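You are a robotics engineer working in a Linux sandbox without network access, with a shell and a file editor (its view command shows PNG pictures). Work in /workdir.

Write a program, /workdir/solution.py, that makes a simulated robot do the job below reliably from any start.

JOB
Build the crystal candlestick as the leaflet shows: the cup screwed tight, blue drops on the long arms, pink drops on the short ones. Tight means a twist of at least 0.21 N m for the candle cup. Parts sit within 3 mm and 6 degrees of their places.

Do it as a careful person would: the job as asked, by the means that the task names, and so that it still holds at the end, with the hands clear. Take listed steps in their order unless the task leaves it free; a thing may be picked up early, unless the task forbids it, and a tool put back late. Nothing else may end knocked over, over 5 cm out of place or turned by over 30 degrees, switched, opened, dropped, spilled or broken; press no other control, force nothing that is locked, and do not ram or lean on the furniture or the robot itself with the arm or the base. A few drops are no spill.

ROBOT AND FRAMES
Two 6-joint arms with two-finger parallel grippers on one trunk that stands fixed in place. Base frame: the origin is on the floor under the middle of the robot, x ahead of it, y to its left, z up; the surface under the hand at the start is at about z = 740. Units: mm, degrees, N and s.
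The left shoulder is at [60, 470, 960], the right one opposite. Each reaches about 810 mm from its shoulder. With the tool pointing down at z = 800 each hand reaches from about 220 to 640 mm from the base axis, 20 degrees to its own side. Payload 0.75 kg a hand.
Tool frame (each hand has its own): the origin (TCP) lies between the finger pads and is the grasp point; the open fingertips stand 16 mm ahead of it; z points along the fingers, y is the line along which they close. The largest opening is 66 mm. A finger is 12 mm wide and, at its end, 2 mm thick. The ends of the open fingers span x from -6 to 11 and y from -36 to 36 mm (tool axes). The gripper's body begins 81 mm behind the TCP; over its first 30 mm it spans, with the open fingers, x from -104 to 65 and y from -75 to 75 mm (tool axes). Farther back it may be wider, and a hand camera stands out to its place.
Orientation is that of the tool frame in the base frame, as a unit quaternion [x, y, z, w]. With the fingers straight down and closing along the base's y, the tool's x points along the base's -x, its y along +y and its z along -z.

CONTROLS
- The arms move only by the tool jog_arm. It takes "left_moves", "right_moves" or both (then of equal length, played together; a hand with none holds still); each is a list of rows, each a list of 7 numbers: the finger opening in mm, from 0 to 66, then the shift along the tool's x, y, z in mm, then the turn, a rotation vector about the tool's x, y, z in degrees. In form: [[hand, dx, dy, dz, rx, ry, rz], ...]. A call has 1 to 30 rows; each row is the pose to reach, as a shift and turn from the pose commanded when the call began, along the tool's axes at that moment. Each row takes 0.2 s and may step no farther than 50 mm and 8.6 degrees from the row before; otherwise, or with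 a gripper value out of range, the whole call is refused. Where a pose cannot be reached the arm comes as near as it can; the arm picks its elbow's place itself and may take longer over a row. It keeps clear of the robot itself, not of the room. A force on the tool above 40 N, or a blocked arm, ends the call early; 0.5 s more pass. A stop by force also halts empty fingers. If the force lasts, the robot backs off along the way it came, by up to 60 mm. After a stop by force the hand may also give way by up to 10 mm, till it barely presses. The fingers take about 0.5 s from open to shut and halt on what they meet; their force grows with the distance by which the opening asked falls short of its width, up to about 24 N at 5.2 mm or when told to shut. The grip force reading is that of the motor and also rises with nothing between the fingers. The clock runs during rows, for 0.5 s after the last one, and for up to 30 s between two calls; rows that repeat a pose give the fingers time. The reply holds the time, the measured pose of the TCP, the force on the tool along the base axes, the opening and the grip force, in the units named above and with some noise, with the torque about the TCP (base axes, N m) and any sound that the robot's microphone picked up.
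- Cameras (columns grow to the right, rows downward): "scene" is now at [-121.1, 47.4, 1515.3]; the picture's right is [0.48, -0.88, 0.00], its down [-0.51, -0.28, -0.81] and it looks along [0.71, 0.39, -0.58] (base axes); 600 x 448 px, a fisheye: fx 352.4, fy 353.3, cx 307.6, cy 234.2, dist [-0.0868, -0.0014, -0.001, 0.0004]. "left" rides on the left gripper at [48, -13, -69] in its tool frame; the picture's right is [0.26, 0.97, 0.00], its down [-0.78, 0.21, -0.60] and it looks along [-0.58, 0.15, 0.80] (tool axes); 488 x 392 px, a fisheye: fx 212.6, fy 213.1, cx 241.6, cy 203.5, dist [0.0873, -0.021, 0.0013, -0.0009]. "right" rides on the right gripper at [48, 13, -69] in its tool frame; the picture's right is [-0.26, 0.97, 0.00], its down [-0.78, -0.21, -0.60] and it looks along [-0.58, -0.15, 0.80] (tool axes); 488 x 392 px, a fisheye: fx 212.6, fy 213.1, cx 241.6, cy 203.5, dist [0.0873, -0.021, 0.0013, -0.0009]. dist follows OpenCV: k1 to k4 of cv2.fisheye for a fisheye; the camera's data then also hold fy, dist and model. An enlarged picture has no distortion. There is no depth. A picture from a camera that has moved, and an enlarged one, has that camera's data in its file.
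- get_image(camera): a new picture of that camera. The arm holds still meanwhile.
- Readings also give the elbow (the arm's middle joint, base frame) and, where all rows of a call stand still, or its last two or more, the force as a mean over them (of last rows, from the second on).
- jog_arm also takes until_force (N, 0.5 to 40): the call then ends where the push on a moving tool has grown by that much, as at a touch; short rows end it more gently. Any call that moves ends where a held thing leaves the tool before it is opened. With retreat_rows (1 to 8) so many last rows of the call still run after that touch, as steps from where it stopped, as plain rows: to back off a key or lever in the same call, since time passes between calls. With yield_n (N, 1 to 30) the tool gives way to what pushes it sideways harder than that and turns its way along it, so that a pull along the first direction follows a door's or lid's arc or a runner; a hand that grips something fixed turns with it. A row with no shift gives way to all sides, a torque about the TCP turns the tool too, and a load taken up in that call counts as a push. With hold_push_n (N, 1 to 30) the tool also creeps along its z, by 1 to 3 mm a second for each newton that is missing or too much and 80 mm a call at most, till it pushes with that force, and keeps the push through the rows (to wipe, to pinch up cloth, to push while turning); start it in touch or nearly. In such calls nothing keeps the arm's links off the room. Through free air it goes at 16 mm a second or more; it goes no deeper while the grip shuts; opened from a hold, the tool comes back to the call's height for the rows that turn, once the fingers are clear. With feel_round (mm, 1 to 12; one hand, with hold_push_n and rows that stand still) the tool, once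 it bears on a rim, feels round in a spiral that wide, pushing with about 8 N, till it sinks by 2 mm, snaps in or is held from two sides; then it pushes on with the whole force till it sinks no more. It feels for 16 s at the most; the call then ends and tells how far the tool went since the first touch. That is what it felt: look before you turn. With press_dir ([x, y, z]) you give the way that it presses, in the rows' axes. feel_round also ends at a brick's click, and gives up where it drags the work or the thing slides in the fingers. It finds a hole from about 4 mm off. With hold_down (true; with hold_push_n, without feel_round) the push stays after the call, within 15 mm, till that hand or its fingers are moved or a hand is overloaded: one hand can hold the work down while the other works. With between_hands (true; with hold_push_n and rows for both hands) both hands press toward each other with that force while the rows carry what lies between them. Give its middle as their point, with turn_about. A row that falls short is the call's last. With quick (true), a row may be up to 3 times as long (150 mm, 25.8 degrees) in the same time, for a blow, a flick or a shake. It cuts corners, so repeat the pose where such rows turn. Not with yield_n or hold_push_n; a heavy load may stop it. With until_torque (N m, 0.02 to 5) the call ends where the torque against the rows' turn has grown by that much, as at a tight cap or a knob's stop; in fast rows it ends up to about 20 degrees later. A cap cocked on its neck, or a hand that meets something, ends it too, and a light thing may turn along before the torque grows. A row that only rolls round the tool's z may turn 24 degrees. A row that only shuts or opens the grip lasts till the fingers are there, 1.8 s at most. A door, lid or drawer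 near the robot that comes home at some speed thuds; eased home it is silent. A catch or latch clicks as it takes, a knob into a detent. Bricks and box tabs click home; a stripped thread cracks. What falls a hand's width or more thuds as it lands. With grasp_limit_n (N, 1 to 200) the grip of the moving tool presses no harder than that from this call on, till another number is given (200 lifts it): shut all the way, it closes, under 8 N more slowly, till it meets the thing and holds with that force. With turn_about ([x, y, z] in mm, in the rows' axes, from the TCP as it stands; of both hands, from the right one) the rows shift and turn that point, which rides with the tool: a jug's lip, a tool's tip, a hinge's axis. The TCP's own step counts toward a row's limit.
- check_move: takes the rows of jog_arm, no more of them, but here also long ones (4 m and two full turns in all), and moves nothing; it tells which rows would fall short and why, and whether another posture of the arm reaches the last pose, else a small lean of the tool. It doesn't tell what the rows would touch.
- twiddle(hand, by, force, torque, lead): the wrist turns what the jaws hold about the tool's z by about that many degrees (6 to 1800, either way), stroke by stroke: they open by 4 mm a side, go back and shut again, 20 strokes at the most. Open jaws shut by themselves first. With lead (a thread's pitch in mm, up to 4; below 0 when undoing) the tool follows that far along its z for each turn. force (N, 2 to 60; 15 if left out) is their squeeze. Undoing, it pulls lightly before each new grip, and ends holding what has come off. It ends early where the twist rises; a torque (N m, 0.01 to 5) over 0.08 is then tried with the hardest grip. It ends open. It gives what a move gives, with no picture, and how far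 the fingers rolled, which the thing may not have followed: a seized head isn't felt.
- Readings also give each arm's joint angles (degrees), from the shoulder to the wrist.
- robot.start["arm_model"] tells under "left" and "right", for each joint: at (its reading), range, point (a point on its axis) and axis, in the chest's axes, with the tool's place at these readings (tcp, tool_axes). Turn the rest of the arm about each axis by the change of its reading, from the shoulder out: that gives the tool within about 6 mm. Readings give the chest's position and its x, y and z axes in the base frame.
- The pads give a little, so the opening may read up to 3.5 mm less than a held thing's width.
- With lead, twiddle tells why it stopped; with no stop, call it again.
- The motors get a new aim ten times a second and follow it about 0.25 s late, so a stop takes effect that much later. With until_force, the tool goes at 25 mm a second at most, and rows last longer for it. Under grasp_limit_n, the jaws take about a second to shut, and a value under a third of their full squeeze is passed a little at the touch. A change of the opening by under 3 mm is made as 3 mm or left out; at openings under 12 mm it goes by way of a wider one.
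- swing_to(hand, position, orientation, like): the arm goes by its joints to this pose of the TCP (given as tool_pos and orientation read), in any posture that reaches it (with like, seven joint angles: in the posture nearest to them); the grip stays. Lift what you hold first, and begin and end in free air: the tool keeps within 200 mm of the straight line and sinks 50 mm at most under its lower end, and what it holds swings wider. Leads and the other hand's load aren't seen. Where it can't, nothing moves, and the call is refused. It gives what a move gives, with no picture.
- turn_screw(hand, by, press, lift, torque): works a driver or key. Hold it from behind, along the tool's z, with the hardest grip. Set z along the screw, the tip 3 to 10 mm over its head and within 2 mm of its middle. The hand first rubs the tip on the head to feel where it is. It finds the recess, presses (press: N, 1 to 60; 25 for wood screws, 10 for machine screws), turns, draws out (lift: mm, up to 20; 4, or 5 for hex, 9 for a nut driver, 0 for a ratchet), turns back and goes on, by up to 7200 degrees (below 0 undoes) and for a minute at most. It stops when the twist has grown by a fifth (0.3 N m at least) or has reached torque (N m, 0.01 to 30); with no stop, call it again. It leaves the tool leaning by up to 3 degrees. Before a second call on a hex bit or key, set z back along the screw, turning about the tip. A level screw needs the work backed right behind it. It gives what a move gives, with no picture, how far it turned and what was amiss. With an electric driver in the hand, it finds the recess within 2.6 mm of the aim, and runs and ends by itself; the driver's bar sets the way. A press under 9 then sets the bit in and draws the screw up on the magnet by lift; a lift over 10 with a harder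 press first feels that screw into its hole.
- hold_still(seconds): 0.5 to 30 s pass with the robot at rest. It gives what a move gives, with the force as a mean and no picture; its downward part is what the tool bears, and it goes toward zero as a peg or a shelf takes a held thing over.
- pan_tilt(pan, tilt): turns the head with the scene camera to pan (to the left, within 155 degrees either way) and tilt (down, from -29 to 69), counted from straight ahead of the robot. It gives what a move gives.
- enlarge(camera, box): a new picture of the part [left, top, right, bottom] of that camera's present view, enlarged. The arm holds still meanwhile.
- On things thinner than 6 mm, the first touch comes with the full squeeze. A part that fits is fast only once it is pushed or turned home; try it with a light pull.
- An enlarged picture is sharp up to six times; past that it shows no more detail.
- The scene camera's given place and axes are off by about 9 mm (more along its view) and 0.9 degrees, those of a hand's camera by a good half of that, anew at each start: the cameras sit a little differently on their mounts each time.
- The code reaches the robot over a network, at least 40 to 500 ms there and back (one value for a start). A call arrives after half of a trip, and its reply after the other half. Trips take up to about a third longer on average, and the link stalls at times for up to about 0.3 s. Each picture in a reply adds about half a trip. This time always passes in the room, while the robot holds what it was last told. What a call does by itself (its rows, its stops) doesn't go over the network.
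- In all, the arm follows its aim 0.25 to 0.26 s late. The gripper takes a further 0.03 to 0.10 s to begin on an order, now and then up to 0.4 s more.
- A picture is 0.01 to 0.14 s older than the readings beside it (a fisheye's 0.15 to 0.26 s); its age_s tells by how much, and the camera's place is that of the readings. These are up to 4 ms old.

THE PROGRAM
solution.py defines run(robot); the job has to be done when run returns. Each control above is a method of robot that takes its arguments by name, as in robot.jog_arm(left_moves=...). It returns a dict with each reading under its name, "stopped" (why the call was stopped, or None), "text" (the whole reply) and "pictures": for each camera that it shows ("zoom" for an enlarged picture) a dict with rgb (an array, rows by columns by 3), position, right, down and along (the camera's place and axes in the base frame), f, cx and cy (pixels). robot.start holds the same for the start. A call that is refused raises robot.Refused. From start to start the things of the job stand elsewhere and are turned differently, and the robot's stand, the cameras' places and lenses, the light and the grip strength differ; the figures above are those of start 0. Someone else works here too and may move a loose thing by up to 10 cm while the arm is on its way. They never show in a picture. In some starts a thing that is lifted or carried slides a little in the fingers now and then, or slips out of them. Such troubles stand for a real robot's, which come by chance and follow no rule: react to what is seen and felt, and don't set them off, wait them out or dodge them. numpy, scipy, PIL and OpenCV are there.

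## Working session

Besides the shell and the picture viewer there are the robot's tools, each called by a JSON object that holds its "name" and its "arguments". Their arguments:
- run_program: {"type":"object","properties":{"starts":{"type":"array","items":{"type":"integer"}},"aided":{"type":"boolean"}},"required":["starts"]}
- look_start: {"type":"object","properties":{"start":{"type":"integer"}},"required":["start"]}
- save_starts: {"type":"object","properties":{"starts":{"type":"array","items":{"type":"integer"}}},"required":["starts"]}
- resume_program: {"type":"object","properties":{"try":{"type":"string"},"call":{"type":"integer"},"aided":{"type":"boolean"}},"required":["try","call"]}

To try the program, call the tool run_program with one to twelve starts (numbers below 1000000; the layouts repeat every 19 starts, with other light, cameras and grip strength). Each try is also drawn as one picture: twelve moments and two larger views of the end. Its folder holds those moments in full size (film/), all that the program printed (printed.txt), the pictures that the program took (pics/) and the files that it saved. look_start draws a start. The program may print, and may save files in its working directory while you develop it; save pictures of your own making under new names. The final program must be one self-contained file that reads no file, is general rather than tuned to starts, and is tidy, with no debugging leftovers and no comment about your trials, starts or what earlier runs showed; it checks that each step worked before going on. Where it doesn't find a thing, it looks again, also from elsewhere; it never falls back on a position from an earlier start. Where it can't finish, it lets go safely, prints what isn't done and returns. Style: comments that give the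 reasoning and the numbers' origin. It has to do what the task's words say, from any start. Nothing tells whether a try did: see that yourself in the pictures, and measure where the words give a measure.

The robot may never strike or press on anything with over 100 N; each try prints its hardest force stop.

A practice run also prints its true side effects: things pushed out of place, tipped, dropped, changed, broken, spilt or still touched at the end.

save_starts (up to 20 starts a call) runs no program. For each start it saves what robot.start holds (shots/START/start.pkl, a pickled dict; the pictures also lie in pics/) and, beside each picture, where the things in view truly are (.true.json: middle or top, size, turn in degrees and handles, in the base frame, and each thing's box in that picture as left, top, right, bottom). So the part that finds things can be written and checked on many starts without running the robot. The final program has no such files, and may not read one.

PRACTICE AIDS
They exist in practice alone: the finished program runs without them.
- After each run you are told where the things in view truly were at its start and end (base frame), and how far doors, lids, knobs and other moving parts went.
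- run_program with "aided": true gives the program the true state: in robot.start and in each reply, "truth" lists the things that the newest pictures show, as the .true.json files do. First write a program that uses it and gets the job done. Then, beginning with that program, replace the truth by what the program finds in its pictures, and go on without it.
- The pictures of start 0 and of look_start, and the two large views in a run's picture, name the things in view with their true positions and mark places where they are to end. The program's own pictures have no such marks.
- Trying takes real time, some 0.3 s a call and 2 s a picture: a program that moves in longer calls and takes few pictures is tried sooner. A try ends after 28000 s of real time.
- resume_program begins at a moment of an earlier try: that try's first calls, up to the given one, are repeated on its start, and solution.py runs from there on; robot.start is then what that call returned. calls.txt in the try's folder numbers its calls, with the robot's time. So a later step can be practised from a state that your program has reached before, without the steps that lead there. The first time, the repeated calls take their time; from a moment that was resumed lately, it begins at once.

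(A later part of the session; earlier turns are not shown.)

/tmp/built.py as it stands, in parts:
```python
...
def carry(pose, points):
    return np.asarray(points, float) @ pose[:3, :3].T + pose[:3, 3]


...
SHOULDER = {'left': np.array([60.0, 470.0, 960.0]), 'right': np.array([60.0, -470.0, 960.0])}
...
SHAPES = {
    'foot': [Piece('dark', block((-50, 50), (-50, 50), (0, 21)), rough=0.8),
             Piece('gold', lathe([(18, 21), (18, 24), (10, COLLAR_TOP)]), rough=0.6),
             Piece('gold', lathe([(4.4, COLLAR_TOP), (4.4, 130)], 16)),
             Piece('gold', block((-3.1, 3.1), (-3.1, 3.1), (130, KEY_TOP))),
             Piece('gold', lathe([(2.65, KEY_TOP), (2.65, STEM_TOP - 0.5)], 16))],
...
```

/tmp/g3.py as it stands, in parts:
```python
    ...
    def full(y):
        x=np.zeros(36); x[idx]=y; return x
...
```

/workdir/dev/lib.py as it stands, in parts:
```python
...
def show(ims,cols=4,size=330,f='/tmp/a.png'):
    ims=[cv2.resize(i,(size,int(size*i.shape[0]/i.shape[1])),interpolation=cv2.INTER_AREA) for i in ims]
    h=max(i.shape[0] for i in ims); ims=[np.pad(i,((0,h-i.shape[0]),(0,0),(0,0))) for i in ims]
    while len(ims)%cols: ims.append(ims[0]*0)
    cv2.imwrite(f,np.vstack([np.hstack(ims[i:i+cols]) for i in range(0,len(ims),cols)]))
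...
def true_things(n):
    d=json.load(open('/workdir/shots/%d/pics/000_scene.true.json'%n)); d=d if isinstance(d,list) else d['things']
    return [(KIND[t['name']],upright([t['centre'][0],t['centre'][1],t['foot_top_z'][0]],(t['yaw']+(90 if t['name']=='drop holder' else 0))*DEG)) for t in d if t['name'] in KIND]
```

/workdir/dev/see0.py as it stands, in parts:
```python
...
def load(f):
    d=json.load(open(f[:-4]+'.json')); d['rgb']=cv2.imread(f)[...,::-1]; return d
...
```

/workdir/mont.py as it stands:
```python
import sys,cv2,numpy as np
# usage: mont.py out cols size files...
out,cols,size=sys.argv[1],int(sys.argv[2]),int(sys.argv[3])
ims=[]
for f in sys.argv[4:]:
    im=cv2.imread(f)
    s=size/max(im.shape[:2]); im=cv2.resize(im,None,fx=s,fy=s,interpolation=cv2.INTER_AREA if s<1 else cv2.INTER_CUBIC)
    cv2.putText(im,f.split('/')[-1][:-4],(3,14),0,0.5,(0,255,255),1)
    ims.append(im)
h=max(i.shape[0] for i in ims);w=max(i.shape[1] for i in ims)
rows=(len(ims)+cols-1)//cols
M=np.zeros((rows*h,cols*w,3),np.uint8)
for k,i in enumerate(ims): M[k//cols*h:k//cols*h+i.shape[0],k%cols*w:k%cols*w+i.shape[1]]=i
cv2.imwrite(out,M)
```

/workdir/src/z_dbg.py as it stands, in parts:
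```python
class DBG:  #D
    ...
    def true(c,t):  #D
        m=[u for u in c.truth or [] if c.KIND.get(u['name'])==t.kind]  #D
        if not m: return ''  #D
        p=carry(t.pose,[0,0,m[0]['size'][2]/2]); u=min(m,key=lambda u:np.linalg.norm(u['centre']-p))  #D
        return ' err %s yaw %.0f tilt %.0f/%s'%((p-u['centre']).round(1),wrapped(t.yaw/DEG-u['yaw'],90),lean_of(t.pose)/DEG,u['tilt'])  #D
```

```bash
cd /workdir && cat src/e_survey.py src/f_hand.py
```

```text
# ---------------------------------------------------------------- the table from the head camera

# Parts are looked for up to this x; beyond it stand the sample and the leaflet.
FARTHEST = 700.0
CELL = 5.0
GRID = np.stack(np.meshgrid(np.arange(150, 950, CELL), np.arange(-550, 600, CELL), [TABLE],
                            indexing='ij'), -1)[:, :, 0]
# For each kind: its telling colour, that colour's height and breadth, and the turns to try.
MARKS = {'foot': ('dark', 15, 20, range(0, 90, 15)), 'crown': ('gold', 8, 8, range(0, 90, 10)),
         'round bead': ('purple', 21, 10, [0]), 'long bead': ('teal', 28, 10, [0]),
         'candle': ('red', 35, 10, [0]), 'cup': ('gold', 18, 8, [0]),
         'blue row': ('blue', 45, 25, range(-60, 61, 15)),
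         'pink row': ('pink', 35, 30, range(-60, 61, 15))}


def enlarge(robot, camera, points, margin=0.0, widest=150):
    """An enlarged picture's data, framing these points with a margin in mm."""
    ahead = carry(inverse(camera.eye), points)
    pixels = fisheye_pixels(camera.lens, ahead)
    size = np.array(camera.lens['rgb'].shape[1::-1])
    half = np.ptp(pixels, axis=0).max() / 2 + margin * camera.lens['f'] / np.linalg.norm(ahead.mean(0))
    half = np.clip(half, size[0] / 12, widest)      # more than six times shows nothing new
    centre = np.clip((pixels.max(0) + pixels.min(0)) / 2, half + 1, size - half - 1)
    box = np.r_[centre - half, centre + half].round(1).tolist()
    data = robot.enlarge(camera=camera.name, box=box)['pictures']['zoom']
    camera.note(camera_pose(data))
    return data


def panorama(robot, head):
    """The whole work area in one picture, pieced together from two enlarged ones."""
    tiles = [enlarge(robot, head, block((210, 760), ys, [TABLE]), 20) for ys in ((0, 500), (-460, 40))]
    focal = min(tile['f'] for tile in tiles)
    corners = np.vstack([(np.array([[0, 0], tile['rgb'].shape[1::-1]]) - [tile['cx'], tile['cy']])
                         * focal / tile['f'] for tile in tiles])
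    middle, size = -corners.min(0), np.ptp(corners, axis=0).astype(int)
    rgb = np.zeros((size[1], size[0], 3), np.uint8)
    for tile in tiles:
        scale = focal / tile['f']
        warp = np.c_[np.eye(2) * scale, middle - scale * np.array([tile['cx'], tile['cy']])]
        cv2.warpAffine(np.ascontiguousarray(tile['rgb']), warp, tuple(size), rgb,
                       cv2.INTER_LINEAR, cv2.BORDER_TRANSPARENT)
    white = np.mean([table_colour(tile['rgb']) for tile in tiles], axis=0)
    return Picture(head, dict(tiles[0], rgb=rgb, f=focal, cx=middle[0], cy=middle[1]), white)


class Survey:
    """A wide picture of the table, in which to find parts whose places aren't known."""

    def __init__(self, world, picture):
        self.world, self.picture = world, picture
        _, saturation, value = cv2.split(picture.hsv)
        self.plain = cv2.medianBlur(((saturation < 0.13) & (value > 0.5)).astype(np.uint8), 5)

    def pixels(self, points):
        return self.picture.project(carry(inverse(self.picture.camera.eye), points))

    def from_above(self, image, height=0.0, breadth=1.0):
        """The image's values over GRID at this height, blurred by that breadth."""
        pixels = self.pixels(GRID + height * Z)
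        seen = sample(cv2.blur(image.astype(np.float32), (3, 3)), pixels) * self.picture.inside(pixels)
        return cv2.GaussianBlur(seen, (0, 0), breadth / CELL)

    def covered(self, things, grow):
        """The pixels that these things take up."""
        mask = np.zeros(self.plain.shape, np.uint8)
        for thing in things:
            for piece, pose in thing.solids():
                outline = self.pixels(carry(pose, piece.corners)).round().astype(np.int32)
                cv2.fillConvexPoly(mask, cv2.convexHull(outline), 1)
        return cv2.dilate(mask, np.ones((2 * grow + 1, 2 * grow + 1), np.uint8))

    def sightings(self, kind, known, count=5):
        """Places below the strongest patches of the kind's colour that have bare table around."""
        colour, height, breadth, _ = MARKS[kind]
        strength = self.from_above(self.picture.mask(colour) * (1 - self.covered(known, 2)),
                                   height, breadth)
        if kind == 'foot':
            strength *= np.sqrt(self.from_above(self.picture.mask('gold'), COLLAR_TOP, 10))
        around = self.from_above(self.plain | self.covered(known, 2), height, 50)
        strength *= np.clip(around / 0.5, 0, 1) ** 4
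        peaks = ((strength == cv2.dilate(strength, np.ones((9, 9), np.uint8))) & (strength > 0.005)
                 & (GRID[..., 0] < FARTHEST))
        return GRID[peaks][np.argsort(-strength[peaks])[:count]]

    def find(self, thing, known):
        """Puts the thing where its outline fits best, away from the known things' pixels."""
        errors, (_, _, breadth, yaws) = self.world.errors, MARKS[thing.kind]
        doubt = STANDING + spread([max(breadth, 12), 12, 0], [0, 0, 7])
        best, most = None, 0.0
        for place in self.sightings(thing.kind, known):
            for yaw in yaws:
                thing.put(upright(place, yaw * DEG), doubt)
                saved = errors.x.copy(), errors.cov.copy()
                merit = self.world.fit(self.picture, thing)
                if merit > most and thing.place[0] < FARTHEST:
                    best, most = upright(thing.place * [1, 1, 0] + TABLE * Z, thing.yaw), merit
                errors.x, errors.cov = saved
            if most > 0.8:
                break
        thing.put(NOWHERE if best is None else best, doubt)
        DBG.say('survey', thing.kind, round(most, 2), thing.place.round())  #D
        return best is not None and self.world.fit(self.picture, thing) > 0

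    def map_table(self):
        """Which cells of GRID are open table. The table itself shows no sharp edges, so it ends
        at the nearest ones that aren't the parts'; what stands behind becomes an obstacle."""
        ours = self.covered([thing for thing in self.world.things if not thing.hand], 10)
        soft = cv2.GaussianBlur(self.picture.rgb, (0, 0), 1.2)
        sharp = np.linalg.norm(cv2.morphologyEx(soft, cv2.MORPH_GRADIENT, np.ones((3, 3))), axis=2)
        edges = self.from_above((sharp > 0.13) & (ours == 0), breadth=3) > 0.2
        x, y = GRID[..., 0], GRID[..., 1]
        back = cv2.erode(np.where(edges & (x > 540), x, x.max()).min(0)[None], np.ones((1, 17)))[0]
        front = np.median(np.where(edges & (x < 330), x, x.min()).max(0))
        # Heights can't be seen, so take it all to rise a little more steeply than the leaflet.
        slope = (x >= back) & (x < back + 170) & (abs(y) < 440)
        self.world.clutter = (GRID + (10 + 1.6 * (x - back))[..., None] * Z)[::3, ::4][slope[::3, ::4]]
        DBG.say('table from', front, 'to', back[30:200:20])  #D
        return (x > front) & (x < back) & (y > -400) & (y < 480)


# ---------------------------------------------------------------- moving an arm

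# A joint stays behind its aim by a band of friction against its last direction of travel, by a
# share of its load (per N m) and by a rest. These are first guesses; each move refines them.
LAG = np.array([[0.12, 0.74, 0.38, 0.12, 0.16, 0.13], [0, -0.115, -0.1, -0.5, -0.4, 0], [0] * 6]).T * DEG
LAG_DOUBT = np.array([[0.03, 0.12, 0.08, 0.04, 0.05, 0.04], [0, 0.02, 0.03, 0.2, 0.2, 0], [0.1] * 6]).T * DEG
LAG_SCATTER = np.array([0.08, 0.12, 0.18, 0.17, 0.2, 0.18]) * DEG
ROW_SHIFT, ROW_TURN = 28.0, 5.5 * DEG     # a row's limits, less room for the friction bands
OPEN = 66.0


def within_range(q):
    return bool(((q >= JOINT_LOW) & (q <= JOINT_HIGH)).all())


class Hand(ArmModel):
    """An arm that is steered by its joints' readings and keeps clear of what the world holds."""

    def __init__(self, robot, world, side):
        super().__init__(world.errors, side, robot.start)
        self.robot, self.world, self.held, self.grip = robot, world, None, OPEN
        self.reply, self.parked = robot.start, False
        self.aim = self.wanted = self.q               # joint angles: as commanded, as meant
        self.way = np.zeros(6)                        # -1 to 1: where in its friction band
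        self.lags, self.lags_cov = LAG.copy(), LAG_DOUBT[..., None] ** 2 * np.eye(3)

    def take(self, reply):
        self.reply, self.opening = reply, reply[self.name + '_grip_width']
        self.q = joints_for(self.name, self.pose_in(reply))
        return reply

    def causes(self, q):
        return np.c_[self.way, gravity_load(*forward(self.name, q), self.payload), np.ones(6)]

    def lag(self, q):
        """How far the aim has to lead for the joints to get to q on their present way."""
        return (self.lags * self.causes(q)).sum(1)

    def learn(self):
        """A Kalman step for the lag of each joint that has just been driven in free air."""
        causes = self.causes(self.q)
        self.lags_cov[:, 2, 2] += (0.3 * LAG_SCATTER) ** 2
        for k in np.flatnonzero(abs(self.way) == 1):
            push = self.lags_cov[k] @ causes[k]
            gain = push / (causes[k] @ push + LAG_SCATTER[k] ** 2)
            miss = self.aim[k] - self.q[k] - self.lags[k] @ causes[k]
            self.lags[k] += gain * np.clip(miss, -DEG, DEG)
            self.lags_cov[k] -= np.outer(gain, push)

    def send(self, aims, **options):
        """One call of jog_arm through these commanded joint angles."""
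        origin = inverse(forward(self.name, self.aim)[0])
        rows = [[float(self.grip), *(between(np.eye(4), origin @ forward(self.name, aim)[0])
                                     / spread(1, 1)).round(3).tolist()] for aim in aims]
        before = self.q  #D
        self.take(self.robot.jog_arm(**{self.name + '_moves': rows}, **options))
        self.aim = aims[-1]
        DBG.move(self, before, len(rows), options)  #D
        if self.reply['stopped']:
            self.lost_aim()
        return self.reply

    def lost_aim(self):
        """After a call that chose its own end, the aim is only known to lie near the readings."""
        self.way[:], self.wanted = 0, self.q
        self.aim = self.q + self.lag(self.q)

    def swing(self, q):
        """In free air: to these readings by the robot's own path, which leaves the aim known."""
        self.way[:] = 0
        aim = q + self.lag(q)
        pose = forward(self.name, aim)[0]
        self.take(self.robot.swing_to(
            hand=self.name, position=pose[:3, 3].tolist(), like=np.insert(aim / DEG, 2, 0).tolist(),
            orientation=Rotation.from_matrix(pose[:3, :3]).as_quat().tolist()))
        self.aim, self.wanted = aim, self.q

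    def follow(self, corners, pace=1.0, learn=True):
        """Along straight lines in joint space through these readings, easing in and out."""
        corners = np.vstack([self.wanted, corners])
        # Each call's aim scatters by a millimetre or so; a joint that has nowhere to go is left
        # in the middle of its friction band, where that doesn't stir it.
        self.way[np.ptp(corners, axis=0) < 0.1 * DEG] = 0
        rows = [0.0]
        for first, second in zip(corners, corners[1:]):
            poses = [forward(self.name, first + share * (second - first))[0] for share in (0, 0.5, 1)]
            steps = np.array([between(*poses[:2]), between(*poses[1:])])
            rows.append(rows[-1] + 1e-6 + 2 / pace * max(
                np.linalg.norm(steps[:, :3], axis=1).max() / ROW_SHIFT,
                np.linalg.norm(steps[:, 3:], axis=1).max() / ROW_TURN))
        count = int(np.ceil(rows[-1] + 1.2))
        speeds = np.minimum(np.minimum(np.arange(count) + 1.5, np.arange(count, 0, -1) - 0.2), 2)
        aims = []
        for stop in np.cumsum(speeds) / speeds.sum() * rows[-1]:
            q = np.array([np.interp(stop, rows, column) for column in corners.T])
            self.way = np.clip(self.way + (q - self.wanted) / (0.08 * DEG), -1, 1)
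            self.wanted = q
            aims.append(q + self.lag(q))
        self.parked = False
        for part in np.array_split(aims, int(np.ceil(len(aims) / 28))):
            if self.send(part)['stopped']:
                raise Setback(f"the {self.name} arm was stopped: {self.reply['stopped']}")
        if learn:
            self.learn()

    def line_to(self, tool):
        """Joint readings along a straight line to this true pose; None if any is out of range."""
        start = self.tool_at(self.wanted)
        twist = between(start, tool)
        count = 1 + int(max(np.linalg.norm(twist[:3]) / 12, np.linalg.norm(twist[3:]) / (8 * DEG)))
        line = [self.joints_to(nudged(start, twist * (k + 1) / count)) for k in range(count)]
        return line if all(within_range(q) or k == 0 for k, q in enumerate(line)) else None

    def move(self, tool, pace=0.5, learn=True):
        self.follow(self.line_to(tool) or [self.joints_to(tool)], pace, learn)

    def settle(self, tool, within=1.0, tries=4):
        """Works the tool to this true pose against friction; returns how far off it stays."""
        goal = self.joints_to(tool)
        for attempt in range(tries + 1):
            miss = between(self.tool, tool)
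            off = np.linalg.norm(miss * [1, 1, 0.5, 40, 40, 25])
            if off <= within or attempt == tries:
                DBG.say('      settled', attempt, miss / spread(1, 1))  #D
                return off
            _, points, axes = forward(self.name, self.q)
            reach = np.linalg.norm(np.cross(axes, tool[:3, 3] - points), axis=1) + 25
            wrong = abs(goal - self.q) * reach > within / 2
            self.way, self.wanted = np.sign(goal - self.q) * wrong, np.where(wrong, goal, self.q)
            self.send([self.wanted + self.lag(goal)])
            self.learn()

    def fingers(self, opening, rows=3):
        """Opens or shuts the fingers while the arm rests where it is."""
        self.grip, self.way[:], self.wanted = opening, 0, self.q
        self.send([self.q + self.lag(self.q)] * rows)

    def room(self, tool, points, opening=None, cargo=None):
        """The clearance of fingers, and of body, forearm and cargo, from points, table, platform."""
        opening = self.opening if opening is None else opening
        _, joints, _ = forward(self.name, joints_for(self.name, tool))
        along = np.clip((points - joints[2]) @ (joints[3] - joints[2]) / FOREARM ** 2, 0, 1)
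        forearm = np.linalg.norm(points - joints[2] - np.outer(along, joints[3] - joints[2]), axis=1)
        near = carry(inverse(tool), points[np.linalg.norm(points - carry(tool, -60 * Z), axis=1) < 240])
        bulk = [(piece, np.eye(4)) for piece in HAND_BODY]
        if cargo:
            bulk.append((HULLS[cargo[0]], cargo[1]))
        gaps = []
        for solids in (finger_solids(np.eye(4), opening), bulk):
            corners = np.vstack([carry(tool @ pose, piece.corners) for piece, pose in solids])
            gaps.append(min([corners[:, 2].min() - TABLE, PLATFORM.distance(corners).min()]
                            + [piece.distance(carry(inverse(pose), near)).min(initial=60)
                               for piece, pose in solids]))
        return gaps[0], min(gaps[1], forearm.min(initial=500) - 45)

    def route(self, goal):
        """Corners in joint space of a free path to these readings: direct, else over the top."""
        points = self.world.obstacles()
        cargo = (self.held.kind, self.held.own) if self.held else None
        error = self.tool @ inverse(forward(self.name, self.q)[0])

        def gap(q):
            return min(self.room(error @ forward(self.name, q)[0], points, self.grip or None, cargo))

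        def free(first, second):
            count = 2 + int(np.abs((second - first) * [600, 600, 500, 200, 200, 120]).sum() / 25)
            return all(gap(first + share * (second - first)) >= least
                       for share in self.world.random.permutation(np.arange(1, count) / count))

        def raised(q, shift):
            pose = shifted(forward(self.name, q)[0], shift)
            return np.clip(joints_for(self.name, pose), JOINT_LOW, JOINT_HIGH)

        start = self.wanted
        least = min(25, 0.8 * gap(start) - 1, 0.8 * gap(goal) - 1)
        if free(start, goal):
            return [goal]
        for attempt in range(60):
            shifts = (attempt % 5 + 1) * 35 * Z + (attempt > 4) * self.world.random.normal(0, 35, (2, 3))
            up, over = raised(start, shifts[0]), raised(goal, shifts[1])
            for path in ([over, goal], [up, goal], [up, over, goal]):
                if all(free(*leg) for leg in zip([start] + path, path)):
                    return path
        raise Setback(f'no free way for the {self.name} arm')

    def travel(self, tool):
        self.follow(self.route(self.joints_to(tool)))

    def park(self):
        """Out to its own side, where it neither hides the table nor hinders the other arm."""
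        if not self.parked:
            self.travel(self.parking())
            self.parked = True

    def parking(self):
        return frame([330, -500 * MIRROR[self.name], 1050], tool_axes(0, 0))

    def picture(self, points, margin=0.0, widest=150):
        if self.white is None:
            self.white = table_colour(self.robot.get_image(camera=self.name)['pictures'][self.name]['rgb'])
        return Picture(self, enlarge(self.robot, self, points, margin, widest), self.white)

    def look(self, thing, margin=10.0, part=None, least=0.5):
        """Takes a picture of the thing, or of some points of it, and fits it."""
        points = carry(thing.pose, HULLS[thing.kind].corners if part is None else part)
        return self.world.fit(self.picture(points, margin), thing, least)
```

```bash
cd /workdir && cat src/g_plan.py src/z_dbg.py build.py sub.py dev/lib.py dev/x_servo.py dev/x_survey.py dev/t6.py; ls runs dev shots
```

```text
# ---------------------------------------------------------------- choosing grips and places

# For each kind: the height at which the pads take it, how far ahead of the TCP that is on the
# pads, and its width there. The crown is taken by its hub, above the arms; a drop by its ring.
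GRIPS = {'foot': (100, 4, 8.8), 'round bead': (21, 8, 47), 'long bead': (28, 8, 33),
         'crown': (11, 10, 23), 'cup': (23, 6, 30), 'candle': (48, 5, 21),
         'blue': (DROP_HEIGHT['blue'] - RING_RADIUS, 10, 20),
         'pink': (DROP_HEIGHT['pink'] - RING_RADIUS, 10, 20)}
SPARE = 20.0        # how much wider than a part the fingers open
TILTS = np.array([0, 10, 20, 30, 40, 50, -12, -25]) * DEG


def opening_for(kind):
    return min(OPEN, GRIPS[kind][2] + (14 if kind in DROP_HEIGHT else SPARE))


def grip_pose(kind, yaw, tilt):
    """The tool's pose in the part's frame."""
    height, ahead, _ = GRIPS[kind]
    axes = tool_axes(yaw, tilt)
    return frame(height * Z - ahead * axes[:, 2], axes)


def strain(hand, tool):
    """A cost of this pose for the arm: nearly stretched, wrist near its limits; else infinite."""
    q = joints_for(hand.name, tool)
    room = np.minimum(q - JOINT_LOW, JOINT_HIGH - q) / DEG
    if room.min() < 0 or room[2] < 10:
        return np.inf
    return (np.maximum(0, 1 - room / [10, 10, 35, 40, 20, 40]) ** 2).sum() * 3 + abs(q[5]) / 3


def pose_cost(hand, tools, points, opening, least=(3, 8)):
    """The worst strain and crowding over these tool poses; infinite if one is barred."""
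    cost = max(strain(hand, tool) for tool in tools)
    if np.isinf(cost):
        return cost
    gaps = np.min([hand.room(tool, points, opening) for tool in tools], axis=0)
    if (gaps < least).any():
        return np.inf
    return cost + 3 * (np.maximum(0, 1 - gaps / [12, 25]) ** 2).sum()


def backed(tool, distance):
    """The tool drawn back along its fingers."""
    return shifted(tool, -distance * tool[:3, 2])


def ways_to_take(hands, thing, lift):
    """(cost, hand, yaw, tilt) of each grip with which the thing can be taken and lifted."""
    world = hands[0].world
    points, ways = world.obstacles([thing]), []
    yaws = (0, np.pi) if thing.kind in DROP_HEIGHT else np.arange(24) * 15 * DEG
    for hand, yaw, tilt in itertools.product(hands, yaws, TILTS):
        tool = thing.pose @ grip_pose(thing.kind, yaw, tilt)
        cost = pose_cost(hand, [tool, backed(tool, 50), shifted(tool, lift * Z)], points,
                         opening_for(thing.kind))
        if np.isfinite(cost):
            ways.append((cost + abs(tilt) + (tilt < 0) / 2, hand, yaw, tilt))
    return sorted(ways, key=lambda way: way[0])


def best_setting(hand, kind, grip, poses, rise, skip=()):
    """Of these poses for a part held by this grip, the easiest to come down on: (cost, pose)."""
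    points = hand.world.obstacles(skip)
    costs = [pose_cost(hand, [pose @ grip, shifted(pose @ grip, rise * Z)], points, opening_for(kind))
             for pose in poses]
    return (min(costs), poses[int(np.argmin(costs))]) if poses else (np.inf, None)


def turned(place, step=15, first=0.0):
    return [upright(place, first + angle * DEG) for angle in range(0, 360, step)]


def distance_to_stretch(points, first, second):
    """Level distances between points and the stretches from first to second; these broadcast."""
    run, off = (second - first)[..., :2], (points - first)[..., :2]
    share = np.clip((off * run).sum(-1) / ((run * run).sum(-1) + 1e-9), 0, 1)
    return np.linalg.norm(off - share[..., None] * run, axis=-1)


def level_distance(points, place):
    return np.linalg.norm((points - place)[..., :2], axis=-1)


# How far from the stem a loose part has to stand, so that the hand's body (75 to 104 mm round the
# TCP) can fetch it past what is built by then: the bare stem, or the crown with its 84 mm arms.
ELBOW_ROOM = {'round bead': 115, 'long bead': 115, 'crown': 170, 'cup': 170, 'candle': 160}


def building_site(world, table):
    """Where to build, and the loose parts that have to be set aside first.

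    The left hand has to get over the stem with its fingers straight down, to screw the cup on,
    and the right hand has to bring the drops to it.
    """
    foot = world.all('foot')[0]
    inland = cv2.distanceTransform(np.pad(table, 1).astype(np.uint8), cv2.DIST_L2, 3)[1:-1, 1:-1] * CELL
    places = np.vstack([foot.place, GRID[(inland > 80) & (GRID[..., 0] > 300)]])
    left, right = (level_distance(places, SHOULDER[side]) for side in SIDES)
    cost = (np.maximum(0, left - 500) / 35) ** 2 + (np.maximum(0, right - 590) / 45) ** 2
    cost += 100 * ((left > 555) | (right > 700) | (left < 330)) + level_distance(places, foot.place) / 200
    cost[1:] += 1.5
    in_way = {}
    for thing in world.things:
        away = level_distance(places, thing.place)
        if thing.kind == 'holder':
            ends = carry(thing.pose, [[-73, 0, 0], [73, 0, 0]])
            passing = np.min([distance_to_stretch(ends[0] + share * (ends[1] - ends[0]), foot.place, places)
                              for share in np.linspace(0, 1, 6)], axis=0)
            now = distance_to_stretch(foot.place, *ends)
            cost += 100 * (passing < min(105, now - 2))
            cost += (np.maximum(0, 195 - distance_to_stretch(places, *ends)) / 15) ** 2
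        elif thing.kind in ELBOW_ROOM:
            passing = distance_to_stretch(thing.place, foot.place, places)
            now = level_distance(thing.place, foot.place)
            in_way[thing] = ((away < ELBOW_ROOM[thing.kind])
                             | (passing < min(RADIUS['foot'] + RADIUS[thing.kind] + 10, now - 1)))
            cost += 4 * in_way[thing]
    best = cost.argmin()
    DBG.say('site', places[best], 'cost', cost[best], 'left', left[best], 'right', right[best], [t.kind for t in in_way if in_way[t][best]])  #D
    return places[best], [thing for thing in in_way if in_way[thing][best]]


def spare_places(world, table, thing, site, straight_for=None):
    """Places to set the thing aside, roomiest and nearest first: clear of the building site, of
    the foot's way there and of all else; if asked, where that side's hand gets straight down."""
    inland = cv2.distanceTransform(np.pad(table, 1).astype(np.uint8), cv2.DIST_L2, 3)[1:-1, 1:-1] * CELL
    radius = RADIUS[thing.kind]
    places = GRID[::3, ::3][inland[::3, ::3] > radius + 25]
    foot = world.all('foot')[0]
    places = places[(level_distance(places, site) > ELBOW_ROOM[thing.kind] + 12)
                    & (distance_to_stretch(places, foot.place, site) > RADIUS['foot'] + radius + 20)]
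    if straight_for:
        places = places[level_distance(places, SHOULDER[straight_for]) < 565]
    others = world.obstacles([thing])[::3]
    room = np.array([level_distance(others, place).min() for place in places]) - radius
    cost = (np.maximum(0, 60 - room) / 12) ** 2 + level_distance(places, thing.place) / 150
    return places[room > 20][np.argsort(cost[room > 20])]


class DBG:  #D
    ims=[]; quiet=False; save=False; n=0; tag=''  #D
    log=None  #D
    @classmethod  #D
    def out(c,*a,**k):  #D
        if c.save and not c.log: c.log=open('log.txt','w')  #D
        print(*a,file=c.log,flush=True)  #D
    @classmethod  #D
    def say(c,*a):  #D
        c.out(*[np.round(x,1) if isinstance(x,(np.ndarray,float)) and not (isinstance(x,float) and abs(x)<1) else x for x in a],flush=True)  #D
    @classmethod  #D
    def fit(c,pic,thing,o,found,good,L):  #D
        if 'miss' not in L or len(o)<20:  #D
            if not c.quiet: c.out('   fit',pic.camera.name,thing.kind,'too few',len(o))  #D
            return  #D
        if c.quiet==2 or (pic.camera.name=='scene' and c.save and L['doubt'][0,0]>100): return  #D
        c.n+=1  #D
        if not c.quiet: c.out('   fit#%d %s %s n%d found %.2f col %.2f mah %.1f %s'%(c.n,pic.camera.name,thing.kind,len(o),found,o.colour_share(),L['pull']@L['twist'],'' if good else 'REJECTED'),(L['twist']/[1,1,1,DEG,DEG,DEG]).round(1),c.true(thing) if good and thing.kind!='fingers' else '')  #D
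        im=np.ascontiguousarray((np.clip(pic.rgb[...,::-1]*.8,0,1)**.8*255).astype(np.uint8))  #D
        for p,e,k,b in zip(o.pixels,L['miss'],L['contrast'],o.blur): cv2.circle(im,tuple(np.round(p*8).astype(int)),7,(0,255,0) if abs(e)<2*b and k>.04 else (0,0,255),-1,cv2.LINE_AA,3)  #D
        cv2.putText(im,'%d %s %.2f %s'%(c.n,thing.kind,found,'' if good else 'NO'),(4,40),0,.8,(255,0,255),2)  #D
        if c.save: cv2.imwrite('f%03d.jpg'%c.n,im)  #D
        else: c.ims.append(im)  #D
    moves=[]  #D
    @classmethod  #D
    def move(c,h,before,n,o):  #D
        import pickle  #D
        c.moves.append(dict(side=h.name,before=before,q=h.q,aim=h.aim,wanted=h.wanted,way=h.way.copy(),n=n,o=o,payload=h.payload,F=h.reply[h.name+'_contact_force'],clock=h.reply['clock'],w=h.opening))  #D
        if h.reply['stopped'] or o: c.out('      call',o,h.reply['stopped'],h.reply['text'][:400].replace(chr(10),' | '))  #D
        if c.save and len(c.moves)%10==0: pickle.dump(c.moves,open('moves.pkl','wb'))  #D
    truth=None  #D
    KIND={'candlestick foot':'foot','round stem bead':'round bead','long stem bead':'long bead','hook crown':'crown','candle':'candle','long prism drop':'blue','short prism drop':'pink','candle cup':'cup','drop holder':'holder'}  #D
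    @classmethod  #D
    def start(c,robot):  #D
        import time  #D
        c.save=True; np.set_printoptions(suppress=True,linewidth=200,precision=2); c.calls=0  #D
        class R:  #D
            def __getattr__(s,n):  #D
                f=getattr(robot,n)  #D
                if n in('start','Refused'): return f  #D
                def g(**k):  #D
                    r=f(**k); c.calls+=1; c.truth=r.get('truth') or c.truth; c.clock=r.get('clock',getattr(c,'clock',0)); return r  #D
                return g  #D
        return R()  #D
    @classmethod  #D
    def step(c,*a):  #D
        c.say('== call %d t %.0f'%(c.calls,c.clock),*a)  #D
    @classmethod  #D
    def true(c,t):  #D
        m=[u for u in c.truth or [] if c.KIND.get(u['name'])==t.kind]  #D
        if not m: return ''  #D
        p=carry(t.pose,[0,0,m[0]['size'][2]/2]); u=min(m,key=lambda u:np.linalg.norm(u['centre']-p))  #D
        return ' err %s yaw %.0f tilt %.0f/%s'%((p-u['centre']).round(1),wrapped(t.yaw/DEG-u['yaw'],90),lean_of(t.pose)/DEG,u['tilt'])  #D
import glob,sys,re
def text(debug=True,extra=None):
    fs=sorted(glob.glob('/workdir/src/[a-y]_*.py'))
    s=''.join(open(f).read() for f in fs)
    if debug:
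        s+='\n'+open('/workdir/src/z_dbg.py').read()
        if extra: s+='\n'+open(extra).read()
    else:
        s=''.join(l for l in s.splitlines(True) if not l.rstrip().endswith('#D')).rstrip()+'\n'
    return s
if __name__=='__main__':
    a=sys.argv[1:]
    open('/workdir/solution.py','w').write(text(debug='final' not in a,extra=next((x for x in a if x.endswith('.py')),None)))
def sub(f,a,b):
    f='/workdir/src/'+f if '/' not in f else f
    s=open(f).read(); assert s.count(a)==1,(f,a,s.count(a)); open(f,'w').write(s.replace(a,b))
def cut(f,a,b,new):
    f='/workdir/src/'+f if '/' not in f else f
    s=open(f).read(); assert s.count(a)==1,(f,a,s.count(a)); i=s.index(a); j=s.index(b,i+1) if b else len(s); open(f,'w').write(s[:i]+new+s[j:])
import sys,pickle,json,time
sys.path.insert(0,'/workdir')
import build
open('/tmp/built.py','w').write(build.text())
exec(compile(build.text(),'/tmp/built.py','exec'))
np.set_printoptions(suppress=True,linewidth=170,precision=2)
def show(ims,cols=4,size=330,f='/tmp/a.png'):
    ims=[cv2.resize(i,(size,int(size*i.shape[0]/i.shape[1])),interpolation=cv2.INTER_AREA) for i in ims]
    h=max(i.shape[0] for i in ims); ims=[np.pad(i,((0,h-i.shape[0]),(0,0),(0,0))) for i in ims]
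    while len(ims)%cols: ims.append(ims[0]*0)
    cv2.imwrite(f,np.vstack([np.hstack(ims[i:i+cols]) for i in range(0,len(ims),cols)]))
KIND={'candlestick foot':'foot','round stem bead':'round bead','long stem bead':'long bead','hook crown':'crown','candle':'candle','long prism drop':'blue','short prism drop':'pink','candle cup':'cup','drop holder':'holder'}
def true_things(n):
    d=json.load(open('/workdir/shots/%d/pics/000_scene.true.json'%n)); d=d if isinstance(d,list) else d['things']
    return [(KIND[t['name']],upright([t['centre'][0],t['centre'][1],t['foot_top_z'][0]],(t['yaw']+(90 if t['name']=='drop holder' else 0))*DEG)) for t in d if t['name'] in KIND]
import pickle,time
def run(robot):
    DBG.save=True; np.set_printoptions(suppress=True,linewidth=170,precision=2)
    W=World(); r=robot.pan_tilt(pan=0,tilt=45)
    for s in SIDES:
        W.arms[s]=h=Hand(robot,W,s); h.swing(h.joints_to(h.parking()))
    rng=np.random.default_rng(1)
    for h in W.arms.values():
        for k in range(9):
            while 1:
                P=np.array([rng.uniform(300,560),rng.uniform(-50,300)*-MIRROR[h.name],rng.uniform(930,960)]); az=heading(P-SHOULDER[h.name])
                T=frame(P,tool_axes(az+rng.uniform(-50,50)*DEG,rng.choice([0,0,20,30])*DEG))
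                if within_range(h.joints_to(shifted(T,40*Z))): break
            h.travel(shifted(T,40*Z)); print(h.name,'travel',between(h.tool,shifted(T,40*Z))/spread(1,1))
            h.move(shifted(T,15*Z)); print('   move',between(h.tool,shifted(T,15*Z))/spread(1,1))
            h.settle(shifted(T,15*Z),.5,5)
            h.move(T,.15); print('   down',between(h.tool,T)/spread(1,1))
        h.park()
    pickle.dump(DBG.moves,open('moves.pkl','wb'))
import pickle
def run(robot):
    out={}
    robot.pan_tilt(pan=0,tilt=45)
    for s in SIDES:
        r=robot.swing_to(hand=s,position=[300,-520*MIRROR[s],1060],orientation=[0,1,0,0])
    out['r']=r; out['start']=robot.start
    out['tiles']=[robot.enlarge(camera='scene',box=b) for b in ([110,175,310,375],[280,175,480,375])]
    out['scene']=robot.get_image(camera='scene')
    pickle.dump(out,open('sv.pkl','wb'))
exec(open('/workdir/dev/lib.py').read())
S=pickle.load(open('/workdir/shots/0/start.pkl','rb'))
class R: start=S
for n in range(19):
    W=World(); H=[Hand(R,W,s) for s in SIDES]; t0=time.time()
    TT=true_things(n)
    for k,T in TT: W.add(k,T,STANDING)
    if len(TT)<16: print(n,'only',len(TT),[k for k in SHAPES if not W.all(k) and ' row' not in k])
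    if not W.all('foot'): continue
    back=max(T[0,3] for k,T in TT)+45; x,y=GRID[...,0],GRID[...,1]; table=(x>back-440)&(x>220)&(x<back)&(y>-400)&(y<480)
    slope=(x>=back)&(x<back+170)&(abs(y)<440); W.clutter=(GRID+(10+1.6*(x-back))[...,None]*Z)[::3,::4][slope[::3,::4]]
    print(n,end=' foot %s '%W.all('foot')[0].place[:2]); building_site(W,table); o='     '
    for t in W.things:
        if t.kind in GRIPS and t.kind not in DROP_HEIGHT:
            w=ways_to_take(H,t,30); o+=' %s:'%t.kind[:5]+('%s%.0f/%.1f'%(w[0][1].name[0],w[0][3]/DEG,w[0][0]) if w else 'NONE')
    print(o,'%.1fs'%(time.time()-t0))
dev:
base0.py
geo.py
kin.py
lib.py
plot.py
see0.py
t1.py
t2.py
t3.py
t4.py
t5.py
t6.py
x_servo.py
x_survey.py

runs:
002_start0
003_start0
004_start0
005_start0
006_start4
007_start16
008_start0
009_start0
010_start0
010_start1
010_start2
010_start3
010_start4
010_start5
010_start6
010_start7
010_start8
010_start9
011_start3

shots:
0
1
10
11
12
13
14
15
16
17
18
2
3
4
5
6
7
8
9
```

View /workdir/start0/pics/000_scene.png

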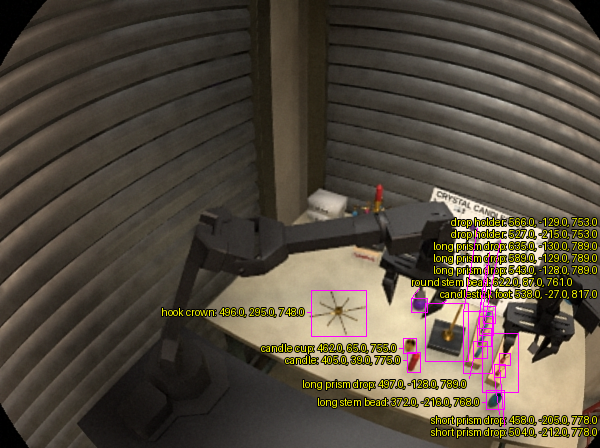

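```bash
cd /workdir && cat dev/plot.py; ls runs/005_start0 runs/005_start0/pics runs/003_start0/pics runs/002_start0/pics | head -120; python3 - <<'E'
import json
d=json.load(open('/workdir/shots/0/pics/000_scene.true.json'))
d=d if isinstance(d,list) else d['things']
for t in d: print(t)
E
```

```text
import numpy as np,cv2
def plot(panels,out,w=600,h=260,cols=2):
    # panels: list of (title,[(x,y,color,line)])
    ims=[]
    for title,series in panels:
        im=np.full((h,w,3),255,np.uint8)
        X=np.concatenate([s[0] for s in series]);Y=np.concatenate([s[1] for s in series])
        x0,x1,y0,y1=X.min(),X.max()+1e-9,Y.min(),Y.max()+1e-9
        f=lambda x,y:(int(45+(x-x0)/(x1-x0)*(w-55)),int(h-20-(y-y0)/(y1-y0)*(h-40)))
        for v in np.linspace(y0,y1,5):
            cv2.line(im,f(x0,v),f(x1,v),(225,)*3); cv2.putText(im,'%.2f'%v,(0,f(x0,v)[1]),0,.35,(0,0,0))
        for v in np.linspace(x0,x1,5): cv2.putText(im,'%.2f'%v,(f(v,y0)[0]-15,h-5),0,.35,(0,0,0))
        for x,y,c,l in series:
            P=[f(a,b) for a,b in zip(x,y)]
            for k,p in enumerate(P):
                cv2.circle(im,p,2,c,-1)
                if l and k: cv2.line(im,P[k-1],p,c)
        cv2.putText(im,title,(50,13),0,.45,(0,0,0)); ims.append(im)
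    while len(ims)%cols: ims.append(ims[0]*0)
    cv2.imwrite(out,np.vstack([np.hstack(ims[i:i+cols]) for i in range(0,len(ims),cols)]))
runs/002_start0/pics:
000_left.json
000_left.png
000_right.json
000_right.png
000_scene.json
000_scene.png
005_scene.json
005_scene.png
006_zoom.json
006_zoom.png
007_zoom.json
007_zoom.png
008_zoom.json
008_zoom.png
009_zoom.json
009_zoom.png
010_zoom.json
010_zoom.png
011_zoom.json
011_zoom.png
012_zoom.json
012_zoom.png
013_zoom.json
013_zoom.png

runs/003_start0/pics:
000_left.json
000_left.png
000_right.json
000_right.png
000_scene.json
000_scene.png
004_left.json
004_left.png
005_zoom.json
005_zoom.png

runs/005_start0:
calls.txt
film
film.png
pics
printed.txt
solution.py

runs/005_start0/pics:
000_left.json
000_left.png
000_right.json
000_right.png
000_scene.json
000_scene.png
006_left.json
006_left.png
007_zoom.json
007_zoom.png
008_zoom.json
008_zoom.png
013_left.json
013_left.png
014_zoom.json
014_zoom.png
015_zoom.json
015_zoom.png
020_left.json
020_left.png
021_zoom.json
021_zoom.png
026_left.json
026_left.png
027_zoom.json
027_zoom.png
032_left.json
032_left.png
033_zoom.json
033_zoom.png
040_right.json
040_right.png
041_zoom.json
041_zoom.png
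042_zoom.json
042_zoom.png
047_right.json
047_right.png
048_zoom.json
048_zoom.png
053_right.json
053_right.png
054_zoom.json
054_zoom.png
055_zoom.json
055_zoom.png
{'name': 'candlestick foot', 'centre': [538.0, -27.0, 817.0], 'size': [100.0, 100.0, 153.0], 'yaw': 3.0, 'tilt': 0, 'foot_top_z': [740.0, 893.0], 'box': [425, 303, 468, 361]}
{'name': 'round stem bead', 'centre': [622.0, 87.0, 761.0], 'size': [48.0, 48.0, 42.0], 'yaw': 54.0, 'tilt': 0, 'foot_top_z': [740.0, 782.0], 'box': [411, 298, 427, 312]}
{'name': 'long stem bead', 'centre': [372.0, -216.0, 768.0], 'size': [34.0, 34.0, 56.0], 'yaw': 149.0, 'tilt': 0, 'foot_top_z': [740.0, 796.0], 'box': [486, 390, 504, 409]}
{'name': 'hook crown', 'centre': [496.0, 295.0, 748.0], 'size': [168.0, 168.0, 16.0], 'yaw': 131.0, 'tilt': 0, 'foot_top_z': [740.0, 756.0], 'box': [311, 290, 366, 336]}
{'name': 'candle', 'centre': [405.0, 39.0, 775.0], 'size': [21.0, 21.0, 71.0], 'yaw': 180.0, 'tilt': 0, 'foot_top_z': [740.0, 811.0], 'box': [407, 352, 420, 372]}
{'name': 'long prism drop', 'centre': [497.0, -128.0, 789.0], 'size': [14.0, 20.0, 82.0], 'yaw': -1.0, 'tilt': 0, 'foot_top_z': [748.0, 830.0], 'box': [473, 341, 487, 358]}
{'name': 'long prism drop', 'centre': [543.0, -128.0, 789.0], 'size': [14.0, 20.0, 82.0], 'yaw': -1.0, 'tilt': 0, 'foot_top_z': [748.0, 830.0], 'box': [477, 328, 491, 346]}
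{'name': 'long prism drop', 'centre': [589.0, -129.0, 789.0], 'size': [14.0, 20.0, 82.0], 'yaw': -1.0, 'tilt': 0, 'foot_top_z': [748.0, 830.0], 'box': [479, 316, 493, 335]}
{'name': 'long prism drop', 'centre': [635.0, -130.0, 789.0], 'size': [14.0, 20.0, 82.0], 'yaw': -1.0, 'tilt': 0, 'foot_top_z': [748.0, 830.0], 'box': [483, 306, 495, 323]}
{'name': 'short prism drop', 'centre': [458.0, -205.0, 778.0], 'size': [14.0, 20.0, 60.0], 'yaw': -9.0, 'tilt': 0, 'foot_top_z': [748.0, 808.0], 'box': [494, 364, 505, 377]}
{'name': 'short prism drop', 'centre': [504.0, -212.0, 778.0], 'size': [14.0, 20.0, 60.0], 'yaw': -9.0, 'tilt': 0, 'foot_top_z': [748.0, 808.0], 'box': [499, 353, 510, 365]}
{'name': 'short prism drop', 'centre': [549.0, -219.0, 778.0], 'size': [14.0, 20.0, 60.0], 'yaw': -9.0, 'tilt': 0, 'foot_top_z': [748.0, 808.0]}
{'name': 'short prism drop', 'centre': [595.0, -226.0, 778.0], 'size': [14.0, 20.0, 60.0], 'yaw': -9.0, 'tilt': 0, 'foot_top_z': [748.0, 808.0]}
{'name': 'candle cup', 'centre': [462.0, 65.0, 755.0], 'size': [31.0, 31.0, 31.0], 'yaw': -160.0, 'tilt': 0, 'foot_top_z': [740.0, 771.0], 'box': [403, 338, 416, 353]}
{'name': 'drop holder', 'centre': [527.0, -215.0, 753.0], 'size': [44.0, 190.0, 26.0], 'yaw': -99.0, 'tilt': 0, 'foot_top_z': [740.0, 766.0], 'box': [482, 333, 518, 392]}
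{'name': 'drop holder', 'centre': [566.0, -129.0, 753.0], 'size': [44.0, 190.0, 26.0], 'yaw': -91.0, 'tilt': 0, 'foot_top_z': [740.0, 766.0], 'box': [463, 311, 492, 373]}
```

```bash
cd /workdir && cat > dev/t7.py <<'E'
exec(open('/workdir/dev/lib.py').read())
ims=[]
COL={'foot':(60,60,60),'round bead':(160,0,160),'long bead':(160,160,0),'crown':(0,160,200),'cup':(0,120,255),'candle':(0,0,220),'blue':(255,80,0),'pink':(180,120,255),'holder':(120,170,200)}
for n in range(19):
    im=np.full((330,480,3),255,np.uint8); f=lambda p:(int(240-p[1]*.5),int(330-(p[0]-120)*.5))
    for s,r,c in(('left',560,(0,180,0)),('right',600,(0,0,180))): cv2.circle(im,f(SHOULDER[s]),int(r*.5),c)
    for k,T in sorted(true_things(n),key=lambda t:t[0]!='holder'):
        for p in SHAPES[k]:
            cv2.fillConvexPoly(im,cv2.convexHull(np.array([f(q) for q in carry(T,p.corners)],np.int32)),COL[k])
    cv2.putText(im,str(n),(5,25),0,.8,(0,0,0),2); cv2.rectangle(im,(0,0),(479,329),(0,0,0)); ims.append(im)
show(ims,4,380)
E
python3 dev/t7.py; python3 mont.py /tmp/b.png 4 380 runs/002_start0/pics/0{06,07,08,09,10,11,12,13}_zoom.png
```

```text
(no output)
```

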